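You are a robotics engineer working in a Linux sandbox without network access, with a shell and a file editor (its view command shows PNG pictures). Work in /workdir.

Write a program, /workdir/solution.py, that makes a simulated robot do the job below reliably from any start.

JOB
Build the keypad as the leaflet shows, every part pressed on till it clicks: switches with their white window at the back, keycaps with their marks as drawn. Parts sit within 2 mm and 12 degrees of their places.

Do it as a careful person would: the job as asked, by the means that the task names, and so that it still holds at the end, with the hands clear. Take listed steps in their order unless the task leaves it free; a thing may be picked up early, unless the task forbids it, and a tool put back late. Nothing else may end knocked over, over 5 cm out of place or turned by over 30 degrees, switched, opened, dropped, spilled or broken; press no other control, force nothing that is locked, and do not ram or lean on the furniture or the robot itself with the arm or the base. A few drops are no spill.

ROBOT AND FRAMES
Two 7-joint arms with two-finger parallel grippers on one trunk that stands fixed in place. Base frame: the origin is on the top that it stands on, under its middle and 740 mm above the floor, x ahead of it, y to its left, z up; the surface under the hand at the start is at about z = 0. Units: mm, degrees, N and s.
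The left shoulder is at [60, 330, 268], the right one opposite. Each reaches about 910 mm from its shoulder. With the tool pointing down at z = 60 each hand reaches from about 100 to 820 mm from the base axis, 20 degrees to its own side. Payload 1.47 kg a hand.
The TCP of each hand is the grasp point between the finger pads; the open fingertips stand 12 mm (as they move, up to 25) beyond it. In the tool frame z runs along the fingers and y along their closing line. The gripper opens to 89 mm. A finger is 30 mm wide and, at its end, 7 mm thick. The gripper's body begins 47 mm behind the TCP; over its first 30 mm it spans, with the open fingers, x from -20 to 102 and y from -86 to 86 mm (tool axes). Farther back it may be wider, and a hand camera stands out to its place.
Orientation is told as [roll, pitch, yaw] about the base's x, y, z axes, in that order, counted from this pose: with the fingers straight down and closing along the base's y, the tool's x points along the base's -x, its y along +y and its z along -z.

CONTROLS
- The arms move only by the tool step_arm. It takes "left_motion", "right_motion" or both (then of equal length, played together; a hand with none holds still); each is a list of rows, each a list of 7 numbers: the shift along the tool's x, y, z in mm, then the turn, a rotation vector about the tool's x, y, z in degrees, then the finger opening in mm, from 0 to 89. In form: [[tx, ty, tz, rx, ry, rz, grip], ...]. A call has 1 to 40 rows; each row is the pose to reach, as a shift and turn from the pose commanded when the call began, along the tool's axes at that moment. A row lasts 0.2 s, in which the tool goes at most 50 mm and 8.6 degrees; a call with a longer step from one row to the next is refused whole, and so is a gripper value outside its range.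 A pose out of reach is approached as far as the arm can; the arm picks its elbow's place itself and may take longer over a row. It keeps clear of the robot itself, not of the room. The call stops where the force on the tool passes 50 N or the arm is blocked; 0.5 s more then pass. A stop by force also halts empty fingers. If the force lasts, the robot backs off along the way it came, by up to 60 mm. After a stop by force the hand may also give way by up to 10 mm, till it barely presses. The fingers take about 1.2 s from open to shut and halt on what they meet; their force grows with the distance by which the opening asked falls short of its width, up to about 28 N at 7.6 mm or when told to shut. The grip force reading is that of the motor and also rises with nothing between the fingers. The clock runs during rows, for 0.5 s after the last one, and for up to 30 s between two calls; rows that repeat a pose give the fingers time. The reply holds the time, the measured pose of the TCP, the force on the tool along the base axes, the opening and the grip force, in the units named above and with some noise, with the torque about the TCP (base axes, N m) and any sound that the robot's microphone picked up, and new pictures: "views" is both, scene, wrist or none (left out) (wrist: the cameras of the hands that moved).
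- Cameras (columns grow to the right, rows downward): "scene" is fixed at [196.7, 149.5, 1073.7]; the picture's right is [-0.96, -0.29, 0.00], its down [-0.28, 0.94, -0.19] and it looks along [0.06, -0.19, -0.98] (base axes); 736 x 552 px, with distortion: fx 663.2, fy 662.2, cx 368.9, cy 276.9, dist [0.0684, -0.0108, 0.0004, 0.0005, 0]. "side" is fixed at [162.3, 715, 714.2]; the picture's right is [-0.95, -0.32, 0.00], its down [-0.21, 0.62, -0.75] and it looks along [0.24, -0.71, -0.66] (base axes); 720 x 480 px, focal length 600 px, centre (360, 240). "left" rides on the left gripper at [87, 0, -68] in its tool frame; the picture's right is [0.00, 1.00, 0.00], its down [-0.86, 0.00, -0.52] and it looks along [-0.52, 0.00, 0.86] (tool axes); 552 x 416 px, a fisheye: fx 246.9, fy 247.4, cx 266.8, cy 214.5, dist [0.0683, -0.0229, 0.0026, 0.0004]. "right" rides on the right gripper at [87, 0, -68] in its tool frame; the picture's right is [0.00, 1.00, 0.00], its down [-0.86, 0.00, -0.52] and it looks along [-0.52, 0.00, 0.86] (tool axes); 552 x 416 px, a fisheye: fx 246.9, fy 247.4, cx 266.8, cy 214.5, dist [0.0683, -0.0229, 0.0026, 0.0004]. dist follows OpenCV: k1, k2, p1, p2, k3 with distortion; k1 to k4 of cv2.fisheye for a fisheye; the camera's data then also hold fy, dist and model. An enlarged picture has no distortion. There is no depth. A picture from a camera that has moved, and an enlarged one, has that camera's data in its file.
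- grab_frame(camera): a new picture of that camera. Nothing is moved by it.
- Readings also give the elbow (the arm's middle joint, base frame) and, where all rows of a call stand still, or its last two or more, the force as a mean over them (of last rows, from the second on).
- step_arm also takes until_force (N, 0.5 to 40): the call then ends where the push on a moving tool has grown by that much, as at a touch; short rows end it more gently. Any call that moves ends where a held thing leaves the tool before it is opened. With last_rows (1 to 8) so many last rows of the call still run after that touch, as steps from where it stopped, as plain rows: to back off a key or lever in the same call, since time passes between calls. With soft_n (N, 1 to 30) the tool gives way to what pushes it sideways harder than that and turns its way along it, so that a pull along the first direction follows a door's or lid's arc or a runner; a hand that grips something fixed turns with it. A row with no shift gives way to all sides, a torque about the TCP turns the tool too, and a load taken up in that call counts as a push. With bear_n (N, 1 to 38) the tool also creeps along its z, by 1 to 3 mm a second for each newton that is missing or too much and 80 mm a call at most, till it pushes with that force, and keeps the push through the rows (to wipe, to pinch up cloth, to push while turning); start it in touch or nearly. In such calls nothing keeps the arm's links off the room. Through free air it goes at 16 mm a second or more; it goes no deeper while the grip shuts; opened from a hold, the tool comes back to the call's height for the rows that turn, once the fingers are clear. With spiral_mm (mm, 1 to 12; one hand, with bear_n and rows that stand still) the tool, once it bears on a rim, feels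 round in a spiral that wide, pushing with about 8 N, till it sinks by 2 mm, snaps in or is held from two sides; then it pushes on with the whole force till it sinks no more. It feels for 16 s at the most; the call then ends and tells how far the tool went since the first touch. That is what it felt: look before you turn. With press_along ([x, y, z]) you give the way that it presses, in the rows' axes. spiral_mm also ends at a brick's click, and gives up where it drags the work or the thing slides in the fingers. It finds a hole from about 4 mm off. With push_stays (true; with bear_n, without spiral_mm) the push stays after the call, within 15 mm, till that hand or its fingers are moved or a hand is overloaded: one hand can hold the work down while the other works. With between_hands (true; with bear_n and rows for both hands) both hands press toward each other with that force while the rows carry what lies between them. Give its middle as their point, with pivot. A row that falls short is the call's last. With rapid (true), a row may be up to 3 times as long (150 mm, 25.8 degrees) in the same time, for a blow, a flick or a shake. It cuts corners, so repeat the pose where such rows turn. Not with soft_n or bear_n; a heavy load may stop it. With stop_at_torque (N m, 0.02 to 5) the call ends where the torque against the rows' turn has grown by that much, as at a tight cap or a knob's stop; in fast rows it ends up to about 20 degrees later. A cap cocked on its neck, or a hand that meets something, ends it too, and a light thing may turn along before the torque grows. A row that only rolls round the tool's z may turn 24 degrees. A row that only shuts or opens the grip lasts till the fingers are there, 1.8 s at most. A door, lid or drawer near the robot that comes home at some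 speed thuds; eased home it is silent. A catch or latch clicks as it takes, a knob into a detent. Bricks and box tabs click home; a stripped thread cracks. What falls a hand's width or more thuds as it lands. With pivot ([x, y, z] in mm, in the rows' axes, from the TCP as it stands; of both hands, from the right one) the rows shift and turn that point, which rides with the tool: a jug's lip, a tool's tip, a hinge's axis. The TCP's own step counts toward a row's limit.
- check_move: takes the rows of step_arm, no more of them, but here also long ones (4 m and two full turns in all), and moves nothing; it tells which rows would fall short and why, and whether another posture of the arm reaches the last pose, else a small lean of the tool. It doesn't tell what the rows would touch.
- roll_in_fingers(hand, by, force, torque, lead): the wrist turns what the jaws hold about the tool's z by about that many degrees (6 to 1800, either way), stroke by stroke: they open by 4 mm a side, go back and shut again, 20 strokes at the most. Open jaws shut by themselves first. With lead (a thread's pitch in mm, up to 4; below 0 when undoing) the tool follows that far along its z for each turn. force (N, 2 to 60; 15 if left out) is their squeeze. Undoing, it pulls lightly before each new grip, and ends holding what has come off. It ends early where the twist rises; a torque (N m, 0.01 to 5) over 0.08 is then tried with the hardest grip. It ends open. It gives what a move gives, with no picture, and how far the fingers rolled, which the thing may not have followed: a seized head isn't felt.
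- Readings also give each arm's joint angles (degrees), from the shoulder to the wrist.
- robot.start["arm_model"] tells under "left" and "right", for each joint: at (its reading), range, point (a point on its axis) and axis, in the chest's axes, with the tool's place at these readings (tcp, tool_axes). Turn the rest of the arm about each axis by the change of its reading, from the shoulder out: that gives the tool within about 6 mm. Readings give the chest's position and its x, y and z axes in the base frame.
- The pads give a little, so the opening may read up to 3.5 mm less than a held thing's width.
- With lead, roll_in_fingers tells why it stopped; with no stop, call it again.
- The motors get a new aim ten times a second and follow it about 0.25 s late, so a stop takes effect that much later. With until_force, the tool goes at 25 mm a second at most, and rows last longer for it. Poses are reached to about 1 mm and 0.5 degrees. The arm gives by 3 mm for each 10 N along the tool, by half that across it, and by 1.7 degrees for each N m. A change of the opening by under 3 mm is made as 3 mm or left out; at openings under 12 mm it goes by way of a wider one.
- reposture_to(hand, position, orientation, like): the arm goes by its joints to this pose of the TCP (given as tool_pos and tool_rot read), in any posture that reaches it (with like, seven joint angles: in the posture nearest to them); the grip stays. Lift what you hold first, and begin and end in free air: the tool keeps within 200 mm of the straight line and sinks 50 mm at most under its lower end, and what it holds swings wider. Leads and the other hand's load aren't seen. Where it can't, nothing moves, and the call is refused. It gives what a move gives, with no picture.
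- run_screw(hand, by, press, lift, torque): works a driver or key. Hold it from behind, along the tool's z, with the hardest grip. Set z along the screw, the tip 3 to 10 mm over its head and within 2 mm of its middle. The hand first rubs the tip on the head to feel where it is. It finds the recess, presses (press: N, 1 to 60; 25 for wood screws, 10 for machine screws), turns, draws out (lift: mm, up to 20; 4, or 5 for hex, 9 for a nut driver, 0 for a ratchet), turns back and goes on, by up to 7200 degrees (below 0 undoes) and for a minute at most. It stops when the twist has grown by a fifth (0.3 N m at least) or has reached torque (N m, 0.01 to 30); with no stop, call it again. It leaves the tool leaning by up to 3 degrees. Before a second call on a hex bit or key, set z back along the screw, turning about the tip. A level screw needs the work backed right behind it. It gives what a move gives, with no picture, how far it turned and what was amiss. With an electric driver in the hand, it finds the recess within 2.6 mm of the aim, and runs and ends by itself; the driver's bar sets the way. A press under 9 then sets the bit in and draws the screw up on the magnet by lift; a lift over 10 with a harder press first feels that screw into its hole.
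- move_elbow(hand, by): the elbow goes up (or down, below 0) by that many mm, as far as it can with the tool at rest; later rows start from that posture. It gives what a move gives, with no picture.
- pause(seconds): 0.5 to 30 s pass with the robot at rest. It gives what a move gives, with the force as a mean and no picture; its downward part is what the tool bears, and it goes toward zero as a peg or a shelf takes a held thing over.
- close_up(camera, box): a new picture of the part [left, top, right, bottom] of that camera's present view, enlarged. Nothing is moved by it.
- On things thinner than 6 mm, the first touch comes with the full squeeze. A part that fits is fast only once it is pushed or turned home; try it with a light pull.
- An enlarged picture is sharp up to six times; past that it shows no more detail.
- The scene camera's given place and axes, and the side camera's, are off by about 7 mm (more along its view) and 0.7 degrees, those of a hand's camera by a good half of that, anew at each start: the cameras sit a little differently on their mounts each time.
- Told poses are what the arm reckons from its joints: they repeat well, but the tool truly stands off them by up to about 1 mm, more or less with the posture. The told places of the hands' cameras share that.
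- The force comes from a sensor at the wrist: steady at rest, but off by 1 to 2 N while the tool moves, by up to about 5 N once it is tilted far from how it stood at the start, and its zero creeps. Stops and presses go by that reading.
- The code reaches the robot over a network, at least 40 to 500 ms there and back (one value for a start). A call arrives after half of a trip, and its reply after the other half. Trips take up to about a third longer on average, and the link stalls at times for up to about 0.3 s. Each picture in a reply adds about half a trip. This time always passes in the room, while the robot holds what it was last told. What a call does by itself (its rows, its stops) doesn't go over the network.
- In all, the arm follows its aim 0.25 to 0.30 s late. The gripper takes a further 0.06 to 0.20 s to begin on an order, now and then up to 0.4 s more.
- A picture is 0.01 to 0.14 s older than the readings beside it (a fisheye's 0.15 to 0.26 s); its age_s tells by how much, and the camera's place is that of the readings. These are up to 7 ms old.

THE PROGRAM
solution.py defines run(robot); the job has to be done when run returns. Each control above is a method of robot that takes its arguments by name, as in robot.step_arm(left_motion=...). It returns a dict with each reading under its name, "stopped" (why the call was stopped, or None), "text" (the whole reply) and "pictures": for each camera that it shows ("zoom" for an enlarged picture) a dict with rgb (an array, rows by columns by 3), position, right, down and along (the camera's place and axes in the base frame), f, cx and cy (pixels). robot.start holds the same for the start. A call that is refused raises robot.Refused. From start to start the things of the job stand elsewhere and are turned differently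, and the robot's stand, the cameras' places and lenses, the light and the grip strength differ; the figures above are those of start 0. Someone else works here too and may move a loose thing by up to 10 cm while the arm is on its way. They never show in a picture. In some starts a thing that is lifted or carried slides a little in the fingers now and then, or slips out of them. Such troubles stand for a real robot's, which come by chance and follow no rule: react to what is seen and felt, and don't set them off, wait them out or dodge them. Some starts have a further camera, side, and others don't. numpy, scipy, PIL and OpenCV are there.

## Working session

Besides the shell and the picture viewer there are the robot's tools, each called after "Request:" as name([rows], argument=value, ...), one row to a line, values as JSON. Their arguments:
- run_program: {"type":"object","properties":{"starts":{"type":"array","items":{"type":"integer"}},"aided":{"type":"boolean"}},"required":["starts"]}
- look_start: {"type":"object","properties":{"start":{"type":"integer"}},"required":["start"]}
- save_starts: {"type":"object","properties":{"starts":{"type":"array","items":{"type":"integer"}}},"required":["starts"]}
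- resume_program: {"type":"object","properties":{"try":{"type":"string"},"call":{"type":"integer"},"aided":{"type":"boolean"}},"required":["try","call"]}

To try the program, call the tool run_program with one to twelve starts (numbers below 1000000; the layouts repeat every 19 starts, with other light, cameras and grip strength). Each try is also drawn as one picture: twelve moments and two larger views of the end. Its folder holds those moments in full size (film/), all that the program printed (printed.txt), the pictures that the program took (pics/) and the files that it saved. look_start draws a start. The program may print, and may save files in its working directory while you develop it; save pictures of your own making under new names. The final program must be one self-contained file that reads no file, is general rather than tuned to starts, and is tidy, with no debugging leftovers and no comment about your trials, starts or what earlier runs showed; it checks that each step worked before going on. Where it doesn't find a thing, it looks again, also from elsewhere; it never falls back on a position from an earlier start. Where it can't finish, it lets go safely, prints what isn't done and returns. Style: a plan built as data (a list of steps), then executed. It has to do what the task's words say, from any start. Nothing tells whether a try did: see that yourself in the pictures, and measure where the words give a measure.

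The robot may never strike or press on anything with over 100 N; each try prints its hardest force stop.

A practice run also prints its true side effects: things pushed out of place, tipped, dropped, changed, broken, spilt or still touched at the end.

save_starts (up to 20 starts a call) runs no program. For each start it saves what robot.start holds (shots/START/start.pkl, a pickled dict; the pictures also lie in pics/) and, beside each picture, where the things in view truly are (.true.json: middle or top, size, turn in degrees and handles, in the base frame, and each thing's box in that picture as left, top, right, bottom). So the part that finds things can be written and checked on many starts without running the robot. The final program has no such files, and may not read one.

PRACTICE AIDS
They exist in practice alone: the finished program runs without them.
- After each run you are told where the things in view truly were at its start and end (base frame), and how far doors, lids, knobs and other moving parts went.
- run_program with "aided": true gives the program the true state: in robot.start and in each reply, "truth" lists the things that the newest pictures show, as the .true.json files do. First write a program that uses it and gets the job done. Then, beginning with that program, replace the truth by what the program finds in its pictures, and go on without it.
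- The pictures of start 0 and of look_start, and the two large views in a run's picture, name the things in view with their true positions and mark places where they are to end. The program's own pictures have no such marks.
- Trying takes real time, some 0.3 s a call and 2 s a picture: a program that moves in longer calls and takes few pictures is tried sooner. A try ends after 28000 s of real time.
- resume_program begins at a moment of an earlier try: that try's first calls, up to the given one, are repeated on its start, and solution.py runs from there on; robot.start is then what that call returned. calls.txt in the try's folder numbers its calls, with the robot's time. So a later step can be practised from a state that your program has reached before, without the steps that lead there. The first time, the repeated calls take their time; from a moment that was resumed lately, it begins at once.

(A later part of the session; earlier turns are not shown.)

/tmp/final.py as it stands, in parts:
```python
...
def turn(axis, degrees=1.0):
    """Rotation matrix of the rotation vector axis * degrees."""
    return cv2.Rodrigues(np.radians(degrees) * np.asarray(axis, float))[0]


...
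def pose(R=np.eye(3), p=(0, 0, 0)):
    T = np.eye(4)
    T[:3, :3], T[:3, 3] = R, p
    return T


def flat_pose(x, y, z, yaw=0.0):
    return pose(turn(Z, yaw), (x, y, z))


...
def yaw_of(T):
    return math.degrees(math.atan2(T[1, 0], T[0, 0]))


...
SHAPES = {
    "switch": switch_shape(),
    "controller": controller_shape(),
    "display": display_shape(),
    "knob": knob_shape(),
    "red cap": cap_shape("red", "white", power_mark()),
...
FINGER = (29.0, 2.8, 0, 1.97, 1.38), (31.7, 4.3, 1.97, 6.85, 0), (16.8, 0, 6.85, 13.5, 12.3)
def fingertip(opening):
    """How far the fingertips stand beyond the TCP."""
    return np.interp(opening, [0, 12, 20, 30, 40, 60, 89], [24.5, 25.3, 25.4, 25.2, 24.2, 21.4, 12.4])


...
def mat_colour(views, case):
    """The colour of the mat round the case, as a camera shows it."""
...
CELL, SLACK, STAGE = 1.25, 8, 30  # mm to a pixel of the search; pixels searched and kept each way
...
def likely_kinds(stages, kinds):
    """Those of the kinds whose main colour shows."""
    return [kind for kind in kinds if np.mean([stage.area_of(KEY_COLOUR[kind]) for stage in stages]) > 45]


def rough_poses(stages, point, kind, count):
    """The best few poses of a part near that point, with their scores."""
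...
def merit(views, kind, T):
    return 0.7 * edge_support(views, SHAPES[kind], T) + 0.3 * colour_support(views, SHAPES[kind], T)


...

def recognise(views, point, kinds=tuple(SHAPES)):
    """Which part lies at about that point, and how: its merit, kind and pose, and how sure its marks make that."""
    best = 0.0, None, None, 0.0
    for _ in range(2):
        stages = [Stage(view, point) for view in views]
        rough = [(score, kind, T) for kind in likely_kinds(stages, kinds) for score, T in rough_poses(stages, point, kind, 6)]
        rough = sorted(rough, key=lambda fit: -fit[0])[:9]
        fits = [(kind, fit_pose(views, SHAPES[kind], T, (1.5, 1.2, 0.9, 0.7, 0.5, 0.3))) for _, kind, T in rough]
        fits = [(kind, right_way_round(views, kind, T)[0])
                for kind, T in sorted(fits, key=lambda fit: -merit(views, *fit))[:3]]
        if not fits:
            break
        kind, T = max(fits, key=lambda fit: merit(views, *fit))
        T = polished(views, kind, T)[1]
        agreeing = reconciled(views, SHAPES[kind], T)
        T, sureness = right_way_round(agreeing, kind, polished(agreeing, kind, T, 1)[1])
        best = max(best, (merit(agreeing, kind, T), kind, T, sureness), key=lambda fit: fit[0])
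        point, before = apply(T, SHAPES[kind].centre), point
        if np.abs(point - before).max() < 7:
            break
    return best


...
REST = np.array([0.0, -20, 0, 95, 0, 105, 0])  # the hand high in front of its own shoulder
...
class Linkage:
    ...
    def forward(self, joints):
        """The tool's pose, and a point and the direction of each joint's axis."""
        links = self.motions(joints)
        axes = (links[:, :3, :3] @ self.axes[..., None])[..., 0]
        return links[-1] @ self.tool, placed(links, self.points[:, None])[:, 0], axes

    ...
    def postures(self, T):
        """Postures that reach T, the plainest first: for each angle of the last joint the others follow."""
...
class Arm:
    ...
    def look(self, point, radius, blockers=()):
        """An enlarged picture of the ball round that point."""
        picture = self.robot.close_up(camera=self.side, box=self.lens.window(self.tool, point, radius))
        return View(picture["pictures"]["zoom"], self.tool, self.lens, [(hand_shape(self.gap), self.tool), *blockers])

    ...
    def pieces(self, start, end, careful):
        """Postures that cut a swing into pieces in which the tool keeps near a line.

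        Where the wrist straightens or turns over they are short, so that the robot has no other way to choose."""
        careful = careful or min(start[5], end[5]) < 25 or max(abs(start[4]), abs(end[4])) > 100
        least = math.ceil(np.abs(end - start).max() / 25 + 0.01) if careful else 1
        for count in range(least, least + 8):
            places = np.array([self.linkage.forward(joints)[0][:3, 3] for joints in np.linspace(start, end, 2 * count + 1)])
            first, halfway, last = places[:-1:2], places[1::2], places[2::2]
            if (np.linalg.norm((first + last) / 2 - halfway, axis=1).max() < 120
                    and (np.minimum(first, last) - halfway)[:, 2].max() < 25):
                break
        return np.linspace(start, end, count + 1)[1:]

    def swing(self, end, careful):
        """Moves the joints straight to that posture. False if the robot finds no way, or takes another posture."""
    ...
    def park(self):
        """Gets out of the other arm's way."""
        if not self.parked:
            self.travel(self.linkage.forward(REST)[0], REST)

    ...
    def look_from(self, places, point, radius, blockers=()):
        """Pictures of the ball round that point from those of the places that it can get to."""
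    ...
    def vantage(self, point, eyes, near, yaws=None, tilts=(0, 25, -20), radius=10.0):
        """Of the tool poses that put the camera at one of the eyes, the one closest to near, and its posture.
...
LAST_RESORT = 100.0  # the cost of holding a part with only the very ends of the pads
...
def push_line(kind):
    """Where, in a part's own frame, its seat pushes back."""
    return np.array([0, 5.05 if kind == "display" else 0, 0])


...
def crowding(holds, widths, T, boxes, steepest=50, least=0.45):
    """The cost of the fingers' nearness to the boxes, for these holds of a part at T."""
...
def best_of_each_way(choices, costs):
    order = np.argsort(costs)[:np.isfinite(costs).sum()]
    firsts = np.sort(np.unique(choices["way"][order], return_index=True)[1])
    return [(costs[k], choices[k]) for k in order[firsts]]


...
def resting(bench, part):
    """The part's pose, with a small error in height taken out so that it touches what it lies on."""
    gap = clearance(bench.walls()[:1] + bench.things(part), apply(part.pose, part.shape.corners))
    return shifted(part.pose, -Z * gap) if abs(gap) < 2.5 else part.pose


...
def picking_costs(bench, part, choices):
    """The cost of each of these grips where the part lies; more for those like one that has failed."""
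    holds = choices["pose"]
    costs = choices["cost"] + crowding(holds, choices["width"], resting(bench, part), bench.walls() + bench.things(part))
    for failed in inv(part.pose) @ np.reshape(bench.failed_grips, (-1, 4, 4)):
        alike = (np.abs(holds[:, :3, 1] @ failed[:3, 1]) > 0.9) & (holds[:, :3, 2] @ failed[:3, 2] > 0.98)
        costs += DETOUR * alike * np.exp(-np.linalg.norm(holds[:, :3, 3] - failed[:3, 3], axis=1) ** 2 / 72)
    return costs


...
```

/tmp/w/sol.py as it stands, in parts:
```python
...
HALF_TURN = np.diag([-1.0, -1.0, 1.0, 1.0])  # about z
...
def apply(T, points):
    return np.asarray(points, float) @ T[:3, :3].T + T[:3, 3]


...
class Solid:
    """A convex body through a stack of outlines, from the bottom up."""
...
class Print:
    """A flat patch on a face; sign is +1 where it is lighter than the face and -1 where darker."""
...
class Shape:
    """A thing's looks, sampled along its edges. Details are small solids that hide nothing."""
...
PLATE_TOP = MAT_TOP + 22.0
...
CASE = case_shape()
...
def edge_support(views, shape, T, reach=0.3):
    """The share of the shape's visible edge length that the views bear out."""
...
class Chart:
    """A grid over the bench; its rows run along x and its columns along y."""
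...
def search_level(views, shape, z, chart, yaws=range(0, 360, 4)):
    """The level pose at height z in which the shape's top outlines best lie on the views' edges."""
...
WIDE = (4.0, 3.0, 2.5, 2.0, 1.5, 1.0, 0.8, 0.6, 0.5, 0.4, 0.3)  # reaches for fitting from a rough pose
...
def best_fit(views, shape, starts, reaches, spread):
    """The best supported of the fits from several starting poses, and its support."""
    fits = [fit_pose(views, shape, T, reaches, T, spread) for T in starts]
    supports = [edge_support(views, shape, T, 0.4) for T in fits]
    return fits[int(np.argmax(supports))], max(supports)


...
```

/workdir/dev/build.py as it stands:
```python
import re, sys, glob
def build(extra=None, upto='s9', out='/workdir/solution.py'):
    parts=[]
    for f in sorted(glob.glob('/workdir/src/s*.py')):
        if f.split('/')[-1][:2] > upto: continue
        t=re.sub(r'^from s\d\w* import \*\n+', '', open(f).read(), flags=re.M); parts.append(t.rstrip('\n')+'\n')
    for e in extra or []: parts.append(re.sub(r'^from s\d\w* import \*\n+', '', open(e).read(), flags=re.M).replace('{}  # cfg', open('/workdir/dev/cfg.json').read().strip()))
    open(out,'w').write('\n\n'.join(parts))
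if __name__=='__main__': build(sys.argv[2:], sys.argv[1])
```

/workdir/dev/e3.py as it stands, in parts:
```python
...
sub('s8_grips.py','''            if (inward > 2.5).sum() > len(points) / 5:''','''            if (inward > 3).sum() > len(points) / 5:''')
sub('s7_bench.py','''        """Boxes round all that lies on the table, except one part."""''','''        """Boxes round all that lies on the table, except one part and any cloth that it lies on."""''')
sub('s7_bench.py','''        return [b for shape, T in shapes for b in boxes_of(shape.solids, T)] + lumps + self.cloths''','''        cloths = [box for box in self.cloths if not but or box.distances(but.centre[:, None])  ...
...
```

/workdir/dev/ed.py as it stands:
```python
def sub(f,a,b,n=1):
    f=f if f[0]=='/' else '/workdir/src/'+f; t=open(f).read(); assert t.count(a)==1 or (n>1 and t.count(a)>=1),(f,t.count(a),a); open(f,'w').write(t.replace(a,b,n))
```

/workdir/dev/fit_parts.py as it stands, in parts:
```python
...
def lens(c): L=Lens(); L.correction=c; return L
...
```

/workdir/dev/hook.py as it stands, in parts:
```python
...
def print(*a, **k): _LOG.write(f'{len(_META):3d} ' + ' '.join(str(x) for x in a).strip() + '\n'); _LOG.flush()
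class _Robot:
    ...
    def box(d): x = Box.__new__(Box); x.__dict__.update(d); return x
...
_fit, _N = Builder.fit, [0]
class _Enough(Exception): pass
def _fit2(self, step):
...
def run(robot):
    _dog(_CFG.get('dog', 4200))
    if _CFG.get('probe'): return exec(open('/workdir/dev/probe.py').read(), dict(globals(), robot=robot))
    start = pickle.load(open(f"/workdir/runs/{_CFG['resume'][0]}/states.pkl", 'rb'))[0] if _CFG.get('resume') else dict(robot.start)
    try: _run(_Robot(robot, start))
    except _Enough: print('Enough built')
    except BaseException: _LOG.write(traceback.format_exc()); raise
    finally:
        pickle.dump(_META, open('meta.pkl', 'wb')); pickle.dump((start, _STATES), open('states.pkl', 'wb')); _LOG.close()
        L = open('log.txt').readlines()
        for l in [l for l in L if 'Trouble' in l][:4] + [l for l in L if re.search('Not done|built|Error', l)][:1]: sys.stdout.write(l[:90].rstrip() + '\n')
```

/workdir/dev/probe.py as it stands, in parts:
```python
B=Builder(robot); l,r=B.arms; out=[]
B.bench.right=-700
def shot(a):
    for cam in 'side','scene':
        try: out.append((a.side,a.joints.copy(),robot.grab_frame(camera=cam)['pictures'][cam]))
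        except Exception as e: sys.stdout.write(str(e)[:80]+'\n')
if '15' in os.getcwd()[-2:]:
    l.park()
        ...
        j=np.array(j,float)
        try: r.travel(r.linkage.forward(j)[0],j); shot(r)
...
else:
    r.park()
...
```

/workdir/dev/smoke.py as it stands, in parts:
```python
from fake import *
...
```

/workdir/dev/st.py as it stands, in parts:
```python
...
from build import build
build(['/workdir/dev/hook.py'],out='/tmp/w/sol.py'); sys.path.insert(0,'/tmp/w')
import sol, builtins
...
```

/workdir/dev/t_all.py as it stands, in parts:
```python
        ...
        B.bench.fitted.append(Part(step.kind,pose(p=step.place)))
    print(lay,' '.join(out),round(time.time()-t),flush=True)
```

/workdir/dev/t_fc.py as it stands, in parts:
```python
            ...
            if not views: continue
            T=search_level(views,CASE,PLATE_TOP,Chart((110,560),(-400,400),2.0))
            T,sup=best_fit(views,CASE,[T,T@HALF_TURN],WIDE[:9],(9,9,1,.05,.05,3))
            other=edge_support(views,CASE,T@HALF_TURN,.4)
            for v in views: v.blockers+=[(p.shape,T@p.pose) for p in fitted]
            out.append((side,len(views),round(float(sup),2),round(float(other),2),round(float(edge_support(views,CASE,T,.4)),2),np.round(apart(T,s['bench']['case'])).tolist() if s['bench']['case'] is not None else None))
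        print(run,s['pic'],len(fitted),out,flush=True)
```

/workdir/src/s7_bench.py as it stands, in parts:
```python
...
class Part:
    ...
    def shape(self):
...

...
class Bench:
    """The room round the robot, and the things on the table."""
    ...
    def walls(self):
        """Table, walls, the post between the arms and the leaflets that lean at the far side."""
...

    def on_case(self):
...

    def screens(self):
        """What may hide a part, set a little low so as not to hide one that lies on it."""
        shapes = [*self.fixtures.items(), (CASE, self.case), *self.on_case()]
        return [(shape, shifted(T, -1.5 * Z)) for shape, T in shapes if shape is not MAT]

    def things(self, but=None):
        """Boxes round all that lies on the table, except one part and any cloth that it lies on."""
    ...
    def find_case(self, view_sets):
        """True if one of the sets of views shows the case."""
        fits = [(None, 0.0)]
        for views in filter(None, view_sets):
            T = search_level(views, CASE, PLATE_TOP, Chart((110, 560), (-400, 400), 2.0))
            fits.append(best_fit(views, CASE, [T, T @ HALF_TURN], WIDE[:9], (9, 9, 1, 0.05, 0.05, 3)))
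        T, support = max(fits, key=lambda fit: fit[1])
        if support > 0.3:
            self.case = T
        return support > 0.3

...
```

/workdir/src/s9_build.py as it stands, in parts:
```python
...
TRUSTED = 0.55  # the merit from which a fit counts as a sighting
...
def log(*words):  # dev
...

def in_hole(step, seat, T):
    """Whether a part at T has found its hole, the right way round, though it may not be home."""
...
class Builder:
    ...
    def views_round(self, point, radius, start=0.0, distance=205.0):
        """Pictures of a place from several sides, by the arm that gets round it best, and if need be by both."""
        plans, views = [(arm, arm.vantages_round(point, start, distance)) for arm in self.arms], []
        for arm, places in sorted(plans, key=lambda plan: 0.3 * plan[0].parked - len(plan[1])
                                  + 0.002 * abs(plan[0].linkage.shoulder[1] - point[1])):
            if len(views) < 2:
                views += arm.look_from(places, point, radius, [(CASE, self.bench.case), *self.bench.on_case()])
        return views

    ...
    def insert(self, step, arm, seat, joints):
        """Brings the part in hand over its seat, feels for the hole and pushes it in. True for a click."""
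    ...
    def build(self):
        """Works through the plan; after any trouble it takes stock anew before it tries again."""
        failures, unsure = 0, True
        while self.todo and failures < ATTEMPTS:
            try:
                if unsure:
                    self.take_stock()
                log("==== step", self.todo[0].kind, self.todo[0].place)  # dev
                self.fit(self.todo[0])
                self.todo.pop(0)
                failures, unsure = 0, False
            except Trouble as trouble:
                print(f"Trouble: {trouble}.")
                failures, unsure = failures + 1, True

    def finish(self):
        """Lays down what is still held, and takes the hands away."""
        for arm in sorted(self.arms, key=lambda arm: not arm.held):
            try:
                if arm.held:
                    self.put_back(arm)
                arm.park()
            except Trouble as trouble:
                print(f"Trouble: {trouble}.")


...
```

```bash
cd /workdir; cat src/s2_shape.py
```

```text
from s1_geometry import *

# ----------------------------------------------------------------------------------------------
# Shapes: convex solids and flat prints on them
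# ----------------------------------------------------------------------------------------------


def rect(w, d, z, r=0.0, at=(0, 0), steps=4):
    """Outline of a rectangle at height z, its corners rounded by r."""
    points = []
    for k, (sx, sy) in enumerate([(1, 1), (-1, 1), (-1, -1), (1, -1)]):
        for a in np.radians(90 * k + np.linspace(0, 90, steps if r else 1)):
            points.append([at[0] + sx * (w / 2 - r) + r * math.cos(a),
                           at[1] + sy * (d / 2 - r) + r * math.sin(a), z])
    return np.array(points)


def circle(r, z, at=(0, 0), n=16, phase=0.0):
    a = np.radians(phase + np.arange(n) * 360 / n)
    return np.c_[at[0] + r * np.cos(a), at[1] + r * np.sin(a), np.full(n, z)]


def outline(z, *points):
    return np.c_[np.array(points, float), np.full(len(points), z)]


def face_normal(polygon):
    centred = polygon - polygon.mean(0)
    return unit(np.cross(centred, np.roll(centred, -1, 0)).sum(0))


class Solid:
    """A convex body through a stack of outlines, from the bottom up."""

    def __init__(self, colour, *rings):
        self.colour, self.rings = colour, np.array(rings)
        n = self.rings.shape[1]
        self.faces = [np.array([low[i], low[(i + 1) % n], high[(i + 1) % n], high[i]])
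                      for low, high in zip(rings, rings[1:]) for i in range(n)]
        self.faces += [rings[0][::-1], rings[-1]]
        self.normals = np.array([face_normal(f) for f in self.faces])
        self.offsets = np.array([f[0] @ m for f, m in zip(self.faces, self.normals)])
        self.corners = self.rings.reshape(-1, 3)

    def edges(self):
        """Each edge's ends and the normals of the two faces that meet there."""
        k, n = self.rings.shape[:2]
        side = self.normals[:-2].reshape(k - 1, n, 3)
        for j, i in itertools.product(range(k), range(n)):
            below = side[j - 1, i] if j else self.normals[-2]
            above = side[j, i] if j < k - 1 else self.normals[-1]
            yield self.rings[j, i], self.rings[j, (i + 1) % n], below, above
            if j < k - 1:
                yield self.rings[j, i], self.rings[j + 1, i], side[j, i - 1], side[j, i]

    def crossing(self, points, rays, skin=0.0):
        """How far along each ray the body begins and ends; it begins after its end where the ray misses."""
        rate = rays @ self.normals.T
        rate[np.abs(rate) < 1e-9] = 1e-9
        t = (self.offsets - skin - points @ self.normals.T) / rate
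        return np.where(rate < 0, t, -np.inf).max(-1), np.where(rate > 0, t, np.inf).min(-1)


def block(colour, w, d, z0, z1, r=0.0, at=(0, 0)):
    return Solid(colour, rect(w, d, z0, r, at), rect(w, d, z1, r, at))


class Print:
    """A flat patch on a face; sign is +1 where it is lighter than the face and -1 where darker."""

    def __init__(self, colour, polygon, sign=0):
        self.colour, self.polygon, self.sign = colour, polygon, sign
        self.normal = face_normal(polygon)

    def edges(self):
        for a, b in zip(self.polygon, np.roll(self.polygon, -1, 0)):
            yield a, b, self.normal, self.normal


class Shape:
    """A thing's looks, sampled along its edges. Details are small solids that hide nothing."""

    def __init__(self, solids, prints=(), details=(), spacing=0.8):
        self.solids, self.prints, self.details = list(solids), list(prints), list(details)
        self.corners = np.vstack([s.corners for s in self.solids + self.details])
        self.centre = (self.corners.min(0) + self.corners.max(0)) / 2
        self.radius = np.linalg.norm(self.corners - self.centre, axis=1).max()
        rows = []
        for item in self.solids + self.details + self.prints:
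            printed = isinstance(item, Print)
            weight = min(1.0, 3 / len(self.details)) if item in self.details else 1.0
            for a, b, n1, n2 in item.edges():
                length = np.linalg.norm(b - a)
                count = max(1, round(length / spacing))
                crease = printed or n1 @ n2 < 0.8
                for t in (np.arange(count) + 0.5) / count:
                    rows.append(np.r_[a + t * (b - a), (b - a) / length, n1, n2, weight * length / count,
                                      crease, item.sign if printed else 0])
        rows = np.array(rows)
        self.points, self.along, self.normal1, self.normal2 = np.hsplit(rows[:, :12], 4)
        self.length, self.crease, self.sign = rows[:, 12], rows[:, 13] > 0, rows[:, 14]

    def spots(self):
        """Points strewn evenly over the surface, one to a square mm, with their normals and colours."""
        corners, normals, colours = [], [], []
        for solid in self.solids + self.details:
            for face, normal in zip(solid.faces, solid.normals):
                corners += [face[[0, k, k + 1]] for k in range(1, len(face) - 1)]
                normals += [normal] * (len(face) - 2)
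                colours += [solid.colour] * (len(face) - 2)
        a, b, c = np.moveaxis(corners, 1, 0)
        areas = np.cumsum(np.linalg.norm(np.cross(b - a, c - a), axis=1) / 2)
        count = np.arange(int(areas[-1]))
        which = np.searchsorted(areas, count)
        u, v = np.sqrt(count * 0.7548777 % 1)[:, None], (count * 0.5698403 % 1)[:, None]
        points = (1 - u) * a[which] + u * ((1 - v) * b[which] + v * c[which])
        normals, colours = np.array(normals)[which], np.array(colours, "U8")[which]
        for item in self.prints:
            inside = [cv2.pointPolygonTest(np.float32(item.polygon[:, :2]), p, False) > 0 for p in points[:, :2].tolist()]
            colours[inside & (np.abs(points[:, 2] - item.polygon[0, 2]) < 0.5) & (normals @ item.normal > 0.9)] = item.colour
        return points, normals, colours

    def spots_seen_from(self, eye, every=1):
        """Indices of the spots that show from there, and how squarely each faces it."""
        points, normals, _ = self.spots
        facing = (unit(eye - points) * normals).sum(1)
        index = np.flatnonzero(facing > 0.1)[::every]
        index = index[~self.hides(points[index], eye)]
        return index, facing[index]

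    def hides(self, points, eye):
        """Which points are hidden from the eye, all in the shape's own frame."""
        hidden = np.zeros(len(points), bool)
        rays = unit(eye - points)
        for solid in self.solids:
            begins, ends = solid.crossing(points, rays, 0.06)
            hidden |= ends > np.maximum(begins, 0)
        return hidden

    def edges_seen_from(self, eye):
        """Indices of the edge samples that show from there: outlines and sharp creases."""
        rays = unit(eye - self.points)
        front1, front2 = (rays * self.normal1).sum(1), (rays * self.normal2).sum(1)
        showing = ((front1 > 0) != (front2 > 0)) | (self.crease & (np.minimum(front1, front2) > 0.15))
        index = np.flatnonzero(showing & (np.abs((rays * self.along).sum(1)) < 0.95))
        return index[~self.hides(self.points[index], eye)]
```

```bash
cd /workdir; cat > /tmp/e.py <<'E'
import sys; sys.path.insert(0,'/workdir/dev')
from ed import sub
sub('s7_bench.py','''    def screens(self):''','''    def keypad(self):
        """The looks of the case with the parts fitted so far."""
        solids, prints = list(CASE.solids), list(CASE.prints)
        for part in self.fitted:
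            solids += [Solid(solid.colour, *apply(part.pose, solid.rings)) for solid in part.shape.solids]
            prints += [Print(mark.colour, apply(part.pose, mark.polygon), mark.sign) for mark in part.shape.prints]
        return Shape(solids, prints, spacing=1.5)

    def screens(self):''')
sub('s7_bench.py','''        fits = [(None, 0.0)]
        for views in filter(None, view_sets):
            T = search_level(views, CASE, PLATE_TOP, Chart((110, 560), (-400, 400), 2.0))
            fits.append(best_fit(views, CASE, [T, T @ HALF_TURN], WIDE[:9], (9, 9, 1, 0.05, 0.05, 3)))
''','''        shape, fits = self.keypad(), [(None, 0.0)]
        for views in filter(None, view_sets):
            T = search_level(views, shape, PLATE_TOP, Chart((110, 560), (-400, 400), 2.0))
            fits.append(best_fit(views, shape, [T, T @ HALF_TURN], WIDE[:9], (9, 9, 1, 0.05, 0.05, 3)))
''')
sub('/workdir/dev/t_fc.py','''            T=search_level(views,CASE,''','''            b=Bench(); b.fitted=fitted; t=time.time(); CASE=b.keypad()
            T=search_level(views,CASE,''')
sub('/workdir/dev/t_fc.py','''            for v in views: v.blockers+=[(p.shape,T@p.pose) for p in fitted]
''','')
sub('/workdir/dev/t_fc.py','round(float(edge_support(views,CASE,T,.4)),2)','round(time.time()-t)')
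E
python /tmp/e.py; cd dev; timeout 500 python t_fc.py
```

```text
037_start10 343 15 [('left', 6, 0.48, 0.18, 4, [1.0, 0.0]), ('right', 4, 0.52, 0.18, 3, [1.0, 0.0])]
037_start10 358 15 [('left', 6, 0.45, 0.17, 4, [1.0, 0.0]), ('right', 4, 0.52, 0.16, 3, [1.0, 0.0])]
037_start10 368 15 [('left', 6, 0.41, 0.15, 4, [1.0, 0.0]), ('right', 4, 0.56, 0.21, 3, [2.0, 0.0])]
038_start106 0 0 [('left', 6, 0.58, 0.25, 1, None), ('right', 4, 0.47, 0.23, 1, None)]
038_start106 186 13 [('left', 6, 0.48, 0.13, 4, [1.0, 0.0]), ('right', 4, 0.46, 0.19, 3, [1.0, 0.0])]
037_start37 245 11 [('left', 6, 0.48, 0.19, 4, [1.0, 0.0]), ('right', 4, 0.52, 0.29, 3, [2.0, 0.0])]
037_start37 285 14 [('left', 6, 0.52, 0.19, 4, [0.0, 0.0]), ('right', 4, 0.17, 0.1, 3, [15.0, 1.0])]
037_start37 315 15 [('left', 6, 0.52, 0.18, 4, [0.0, 0.0]), ('right', 4, 0.12, 0.11, 3, [276.0, 4.0])]
038_start95 70 0 [('left', 6, 0.55, 0.3, 1, [1.0, 0.0]), ('right', 4, 0.62, 0.28, 1, [1.0, 0.0])]
038_start95 135 5 [('left', 6, 0.56, 0.19, 3, [1.0, 0.0]), ('right', 4, 0.55, 0.15, 2, [0.0, 0.0])]
038_start95 207 11 [('left', 6, 0.51, 0.2, 3, [1.0, 0.0]), ('right', 4, 0.56, 0.2, 3, [0.0, 0.0])]
```

```bash
cd /workdir; awk 'length>120 && !/# dev$/ {print FILENAME":"FNR": "$0}' src/s*.py; cat dev/final.py
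```

```text
src/s2_shape.py:120:             inside = [cv2.pointPolygonTest(np.float32(item.polygon[:, :2]), p, False) > 0 for p in points[:, :2].tolist()]
src/s2_shape.py:121:             colours[inside & (np.abs(points[:, 2] - item.polygon[0, 2]) < 0.5) & (normals @ item.normal > 0.9)] = item.colour
src/s5_find.py:209:         total = total + np.pad(score[good], ((0, 0), (1, 1), (1, 1)))[(slice(None), *np.clip(at + 1, 0, 2 * SLACK + 2).T)]
src/s5_find.py:296:         rough = [(score, kind, T) for kind in likely_kinds(stages, kinds) for score, T in rough_poses(stages, point, kind, 6)]
src/s6_arm.py:59:                 near = near[np.abs(columns[axis, near] - (box.low + box.high)[axis] / 2) < (box.high - box.low)[axis] / 2 + reach]
src/s6_arm.py:70:     x, y, back, side = np.unique([(a * x, y, back, b) for x, y, back in rim for a in (-1, 1) for b in (-1, 1)], axis=0).T
src/s6_arm.py:80:                       np.maximum(np.maximum(inner - y, y - outer - play), 0)) for wide, r, inner, outer, short in FINGER]
src/s6_arm.py:380:             places = np.array([self.linkage.forward(joints)[0][:3, 3] for joints in np.linspace(start, end, 2 * count + 1)])
src/s8_grips.py:25:         low, high = np.where(ends > begins, np.minimum(low, begins), low), np.where(ends > begins, np.maximum(high, ends), high)
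src/s8_grips.py:49:                 skew = 0.4 * abs(x[touch[k]].mean() - push_line(kind) @ R[:, 0]) + (abs(lean) / 10 if abs(lean) < 20 else np.inf)
src/s8_grips.py:51:                              2.5 * math.log(1 + 70 / hold) + 0.02 * abs(asides[k]) + LAST_RESORT * shallow[k], skew, way))
src/s8_grips.py:84:     cost[fine] = np.where(room > least, (2 - room) ** 2, np.inf) + (4 * (1 + tools[fine, 2, 2]) if steepest < 180 else 0)
src/s8_grips.py:159:     costs = choices["cost"] + crowding(holds, choices["width"], resting(bench, part), bench.walls() + bench.things(part))
src/s8_grips.py:252:     options = [(cost, grip, goals) for onward, goals in routes for cost, grip in best_of_each_way(choices, here + onward)]
src/s9_build.py:72:                 found = (arm.vantage(point, [point + 230 * turn(Z, a) @ turn(Y, tilt - 26) @ Z], arm.tool, [a], (tilt,), 5)
src/s9_build.py:78:                 self.bench.case, arm.lens.mat_colour = flat_pose(*case[:2, 3], PLATE_TOP, yaw_of(case)), mat_colour(views, case)
src/s9_build.py:203:         asides = sorted([goal @ pose(p=(0, y, -75)) for y in (-50, 50)], key=lambda T: -T[2, 3]) + [goal @ pose(p=-75 * Z)]
src/s9_build.py:213:         if min(good, merit(views[1:], part.kind, T)) < TRUSTED - 0.1 or distance > 6 or (angle > 12 and part.kind != "knob"):
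src/s9_build.py:448:         views = [arm.look(apply(seat, shape.centre), shape.radius + 25, [(CASE, self.bench.case), *self.bench.on_case()])]
src/s9_build.py:461:         part = next((part for part in self.bench.loose if part.kind == step.kind and in_hole(step, seat, part.pose)), None)
import re, sys, ast, subprocess
sys.path.insert(0,'/workdir/dev')
from build import build
out = sys.argv[1] if len(sys.argv) > 1 else '/workdir/solution.py'
build(out='/tmp/final_raw.py')
t = ''.join(l for l in open('/tmp/final_raw.py') if not l.rstrip().endswith('# dev'))
t = re.sub(r'\n{4,}', '\n\n\n', t)
t = open('/workdir/src/head.txt').read() + t
ast.parse(t)
open(out, 'w').write(t)
print(len(t.splitlines()), 'lines; long:', [(k + 1, len(l)) for k, l in enumerate(t.splitlines()) if len(l) > 120])
print([l for l in t.splitlines() if re.search(r'\blog\(', l) and 'np.log' not in l and 'math.log' not in l])
```

```bash
cd /workdir; cat > /tmp/e.py <<'E'
import sys; sys.path.insert(0,'/workdir/dev')
from ed import sub
sub('s2_shape.py','''            inside = [cv2.pointPolygonTest(np.float32(item.polygon[:, :2]), p, False) > 0 for p in points[:, :2].tolist()]
            colours[inside & (np.abs(points[:, 2] - item.polygon[0, 2]) < 0.5) & (normals @ item.normal > 0.9)] = item.colour
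''','''            rim = np.float32(item.polygon[:, :2])
            inside = [cv2.pointPolygonTest(rim, p, False) > 0 for p in points[:, :2].tolist()]
            level = (np.abs(points[:, 2] - item.polygon[0, 2]) < 0.5) & (normals @ item.normal > 0.9)
            colours[inside & level] = item.colour
''')
sub('s5_find.py','''        total = total + np.pad(score[good], ((0, 0), (1, 1), (1, 1)))[(slice(None), *np.clip(at + 1, 0, 2 * SLACK + 2).T)]
''','''        rows, columns = np.clip(at + 1, 0, 2 * SLACK + 2).T
        total = total + np.pad(score[good], ((0, 0), (1, 1), (1, 1)))[:, rows, columns]
''')
sub('s5_find.py','''        rough = [(score, kind, T) for kind in likely_kinds(stages, kinds) for score, T in rough_poses(stages, point, kind, 6)]
''','''        rough = [(score, kind, T) for kind in likely_kinds(stages, SHAPES)
                 for score, T in rough_poses(stages, point, kind, 6)]
''')
sub('s5_find.py','def recognise(views, point, kinds=tuple(SHAPES)):','def recognise(views, point):')
sub('s6_arm.py','''                near = near[np.abs(columns[axis, near] - (box.low + box.high)[axis] / 2) < (box.high - box.low)[axis] / 2 + reach]
''','''                along = columns[axis, near]
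                near = near[(along > box.low[axis] - reach) & (along < box.high[axis] + reach)]
''')
sub('s6_arm.py','''    x, y, back, side = np.unique([(a * x, y, back, b) for x, y, back in rim for a in (-1, 1) for b in (-1, 1)], axis=0).T
''','''    mirrored = [(a * x, y, back, b) for x, y, back in rim for a in (-1, 1) for b in (-1, 1)]
    x, y, back, side = np.unique(mirrored, axis=0).T
''')
sub('s6_arm.py','''np.maximum(np.maximum(inner - y, y - outer - play), 0)) for wide, r, inner, outer, short in FINGER]
''','''np.maximum(np.maximum(inner - y, y - outer - play), 0))
             for wide, r, inner, outer, short in FINGER]
''')
sub('s6_arm.py','''            places = np.array([self.linkage.forward(joints)[0][:3, 3] for joints in np.linspace(start, end, 2 * count + 1)])
''','''            postures = np.linspace(start, end, 2 * count + 1)
            places = np.array([self.linkage.forward(joints)[0][:3, 3] for joints in postures])
''')
sub('s6_arm.py','''        return np.linspace(start, end, count + 1)[1:]

    def swing''','''        return postures[2::2]

    def swing''')
sub('s8_grips.py','''        low, high = np.where(ends > begins, np.minimum(low, begins), low), np.where(ends > begins, np.maximum(high, ends), high)
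''','''        low = np.where(ends > begins, np.minimum(low, begins), low)
        high = np.where(ends > begins, np.maximum(high, ends), high)
''')
sub('s8_grips.py','''                skew = 0.4 * abs(x[touch[k]].mean() - push_line(kind) @ R[:, 0]) + (abs(lean) / 10 if abs(lean) < 20 else np.inf)
                rows.append((pose(R, R @ (asides[k], middle, depth - fingertip(width))), width,
                             2.5 * math.log(1 + 70 / hold) + 0.02 * abs(asides[k]) + LAST_RESORT * shallow[k], skew, way))
''','''                cost = 2.5 * math.log(1 + 70 / hold) + 0.02 * abs(asides[k]) + LAST_RESORT * shallow[k]
                lever = abs(x[touch[k]].mean() - push_line(kind) @ R[:, 0])
                skew = 0.4 * lever + abs(lean) / 10 if abs(lean) < 20 else np.inf
                rows.append((pose(R, R @ (asides[k], middle, depth - fingertip(width))), width, cost, skew, way))
''')
sub('s8_grips.py','''    cost[fine] = np.where(room > least, (2 - room) ** 2, np.inf) + (4 * (1 + tools[fine, 2, 2]) if steepest < 180 else 0)
''','''    leaning = 4 * (1 + tools[fine, 2, 2]) if steepest < 180 else 0
    cost[fine] = np.where(room > least, (2 - room) ** 2, np.inf) + leaning
''')
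sub('s8_grips.py','''    holds = choices["pose"]
    costs = choices["cost"] + crowding(holds, choices["width"], resting(bench, part), bench.walls() + bench.things(part))
''','''    holds, boxes = choices["pose"], bench.walls() + bench.things(part)
    costs = choices["cost"] + crowding(holds, choices["width"], resting(bench, part), boxes)
''')
sub('s8_grips.py','''    options = [(cost, grip, goals) for onward, goals in routes for cost, grip in best_of_each_way(choices, here + onward)]
''','''    options = [(cost, grip, goals) for onward, goals in routes
               for cost, grip in best_of_each_way(choices, here + onward)]
''')
sub('s9_build.py','''                found = (arm.vantage(point, [point + 230 * turn(Z, a) @ turn(Y, tilt - 26) @ Z], arm.tool, [a], (tilt,), 5)
''','''                way = 230 * turn(Y, tilt - 26) @ Z
                found = (arm.vantage(point, [point + turn(Z, a) @ way], arm.tool, [a], (tilt,), 5)
''')
sub('s9_build.py','''                self.bench.case, arm.lens.mat_colour = flat_pose(*case[:2, 3], PLATE_TOP, yaw_of(case)), mat_colour(views, case)
''','''                self.bench.case = flat_pose(*case[:2, 3], PLATE_TOP, yaw_of(case))
                arm.lens.mat_colour = mat_colour(views, case)
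''')
sub('s9_build.py','''        asides = sorted([goal @ pose(p=(0, y, -75)) for y in (-50, 50)], key=lambda T: -T[2, 3]) + [goal @ pose(p=-75 * Z)]
        beside = giver.joints if giver else REST
''','''        asides = sorted([goal @ pose(p=(0, y, -75)) for y in (-50, 50)], key=lambda T: -T[2, 3])
        asides, beside = asides + [goal @ pose(p=-75 * Z)], giver.joints if giver else REST
''')
sub('s9_build.py','''        if min(good, merit(views[1:], part.kind, T)) < TRUSTED - 0.1 or distance > 6 or (angle > 12 and part.kind != "knob"):
''','''        moved = distance > 6 or (angle > 12 and part.kind != "knob")
        if moved or min(good, merit(views[1:], part.kind, T)) < TRUSTED - 0.1:
''')
sub('s9_build.py','''        views = [arm.look(apply(seat, shape.centre), shape.radius + 25, [(CASE, self.bench.case), *self.bench.on_case()])]
''','''        views = [arm.look(apply(seat, shape.centre), shape.radius + 25, self.bench.assembly())]
''')
sub('s9_build.py','arm.look_from(places, point, radius, [(CASE, self.bench.case), *self.bench.on_case()])','arm.look_from(places, point, radius, self.bench.assembly())')
sub('s7_bench.py','''    def keypad(self):''','''    def assembly(self):
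        return [(CASE, self.case), *self.on_case()]

    def keypad(self):''')
sub('s7_bench.py','''        shapes = [*self.fixtures.items(), (CASE, self.case), *self.on_case()]
        return [(shape, shifted''','''        shapes = [*self.fixtures.items(), *self.assembly()]
        return [(shape, shifted''')
sub('s7_bench.py','''        shapes = [*self.fixtures.items(), (CASE, self.case), *self.on_case()]
        shapes +=''','''        shapes = [*self.fixtures.items(), *self.assembly()]
        shapes +=''')
sub('s9_build.py','''        part = next((part for part in self.bench.loose if part.kind == step.kind and in_hole(step, seat, part.pose)), None)
        clicked = False
''','''        started = (part for part in self.bench.loose if part.kind == step.kind and in_hole(step, seat, part.pose))
        part, clicked = next(started, None), False
''')
sub('s9_build.py','''            except Trouble as trouble:
                print(f"Trouble: {trouble}.")
                failures, unsure''','''            except Exception as trouble:  # also a call that the robot refuses, or a picture that fits nothing
                print(f"Trouble: {trouble}.")
                if not isinstance(trouble, Trouble): print("Error", traceback.format_exc())  # dev
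                failures, unsure''')
sub('s9_build.py','''                arm.park()
            except Trouble as trouble:
                print(f"Trouble: {trouble}.")
''','''                arm.park()
            except Exception as trouble:
                print(f"Trouble: {trouble}.")
''')
sub('/workdir/dev/hook.py','class _Enough(Exception)','class _Enough(BaseException)')
E
python /tmp/e.py; python dev/final.py /tmp/final.py; sed -n '/def put_back/,/def seats/p;/def finish/,$p' src/s9_build.py
```

```text
2294 lines; long: []
[]
    def put_back(self, arm):
        """Lays the part in hand on the mat, upright if it can be and else as the hand finds easiest."""
        part = arm.held
        places = standing_places(self.bench, part.kind, 3)
        lying = [pose(R @ part.pose[:3, :3], T[:3, 3]) for T in places for R in [T[:3, :3] @ DOWN]]
        for T in lying:
            lowest = np.vstack([apply(T, part.shape.corners), apply(T @ inv(part.pose), finger_points(arm.gap)) - Z])
            T[2, 3] += MAT_TOP - lowest[:, 2].min()
        found = plan_placing(arm, places) or plan_placing(arm, lying)
        if not found:
            raise Trouble(f"there is no place to lay the {part.kind} down")
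        return self.set_down(arm, *found)

    def seats(self, step):
    def finish(self):
        """Lays down what is still held, and takes the hands away."""
        for arm in sorted(self.arms, key=lambda arm: not arm.held):
            try:
                if arm.held:
                    self.put_back(arm)
                arm.park()
            except Exception as trouble:
                print(f"Trouble: {trouble}.")


def run(robot):
    builder = Builder(robot)
    builder.build()
    builder.finish()
    for step in builder.todo:
        print(f"Not done: the {step.kind} at {step.place[0]:.0f}, {step.place[1]:.0f} mm from the case's middle.")
    if not builder.todo:
        print("The keypad is built.")
```

```bash
cd /workdir/dev; python smoke.py | grep -v calibrated | tail -3; timeout 300 python t_all.py 3 15 | tail -2; cd ..; cp -r src bak/src_ctx9b; python dev/build.py s9 dev/hook.py; grep -n "^_CFG = " solution.py
```

```text
030_start18 [6, 4] [2, 4] [] 0
030_start15 [6, 4] [4, 2] [] 0
022_start0 [6, 4] [4, 3] [3, 3, 3, 3, 3, 3, 3, 3, 3, 3, 3, 3, 3, 3, 3, 3] 3
3 swi:4 swi:4 swi:4 swi:4 swi:5 swi:11 dis:107!! con:8 red:2 whi:3 blu:3 yel:3 gre:3 gre:3 kno:2 kno:2 17
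15 swi:3 swi:4 swi:4 swi:4 swi:4 swi:7 dis:11 con:4 red:2 whi:4 blu:5 yel:7 gre:3 gre:31 kno:2 kno:2 10
2323:_CFG = {}
2324:_CFG = dict(_CFG, **_CFG.get(os.getcwd().split('start')[-1], {}))
```

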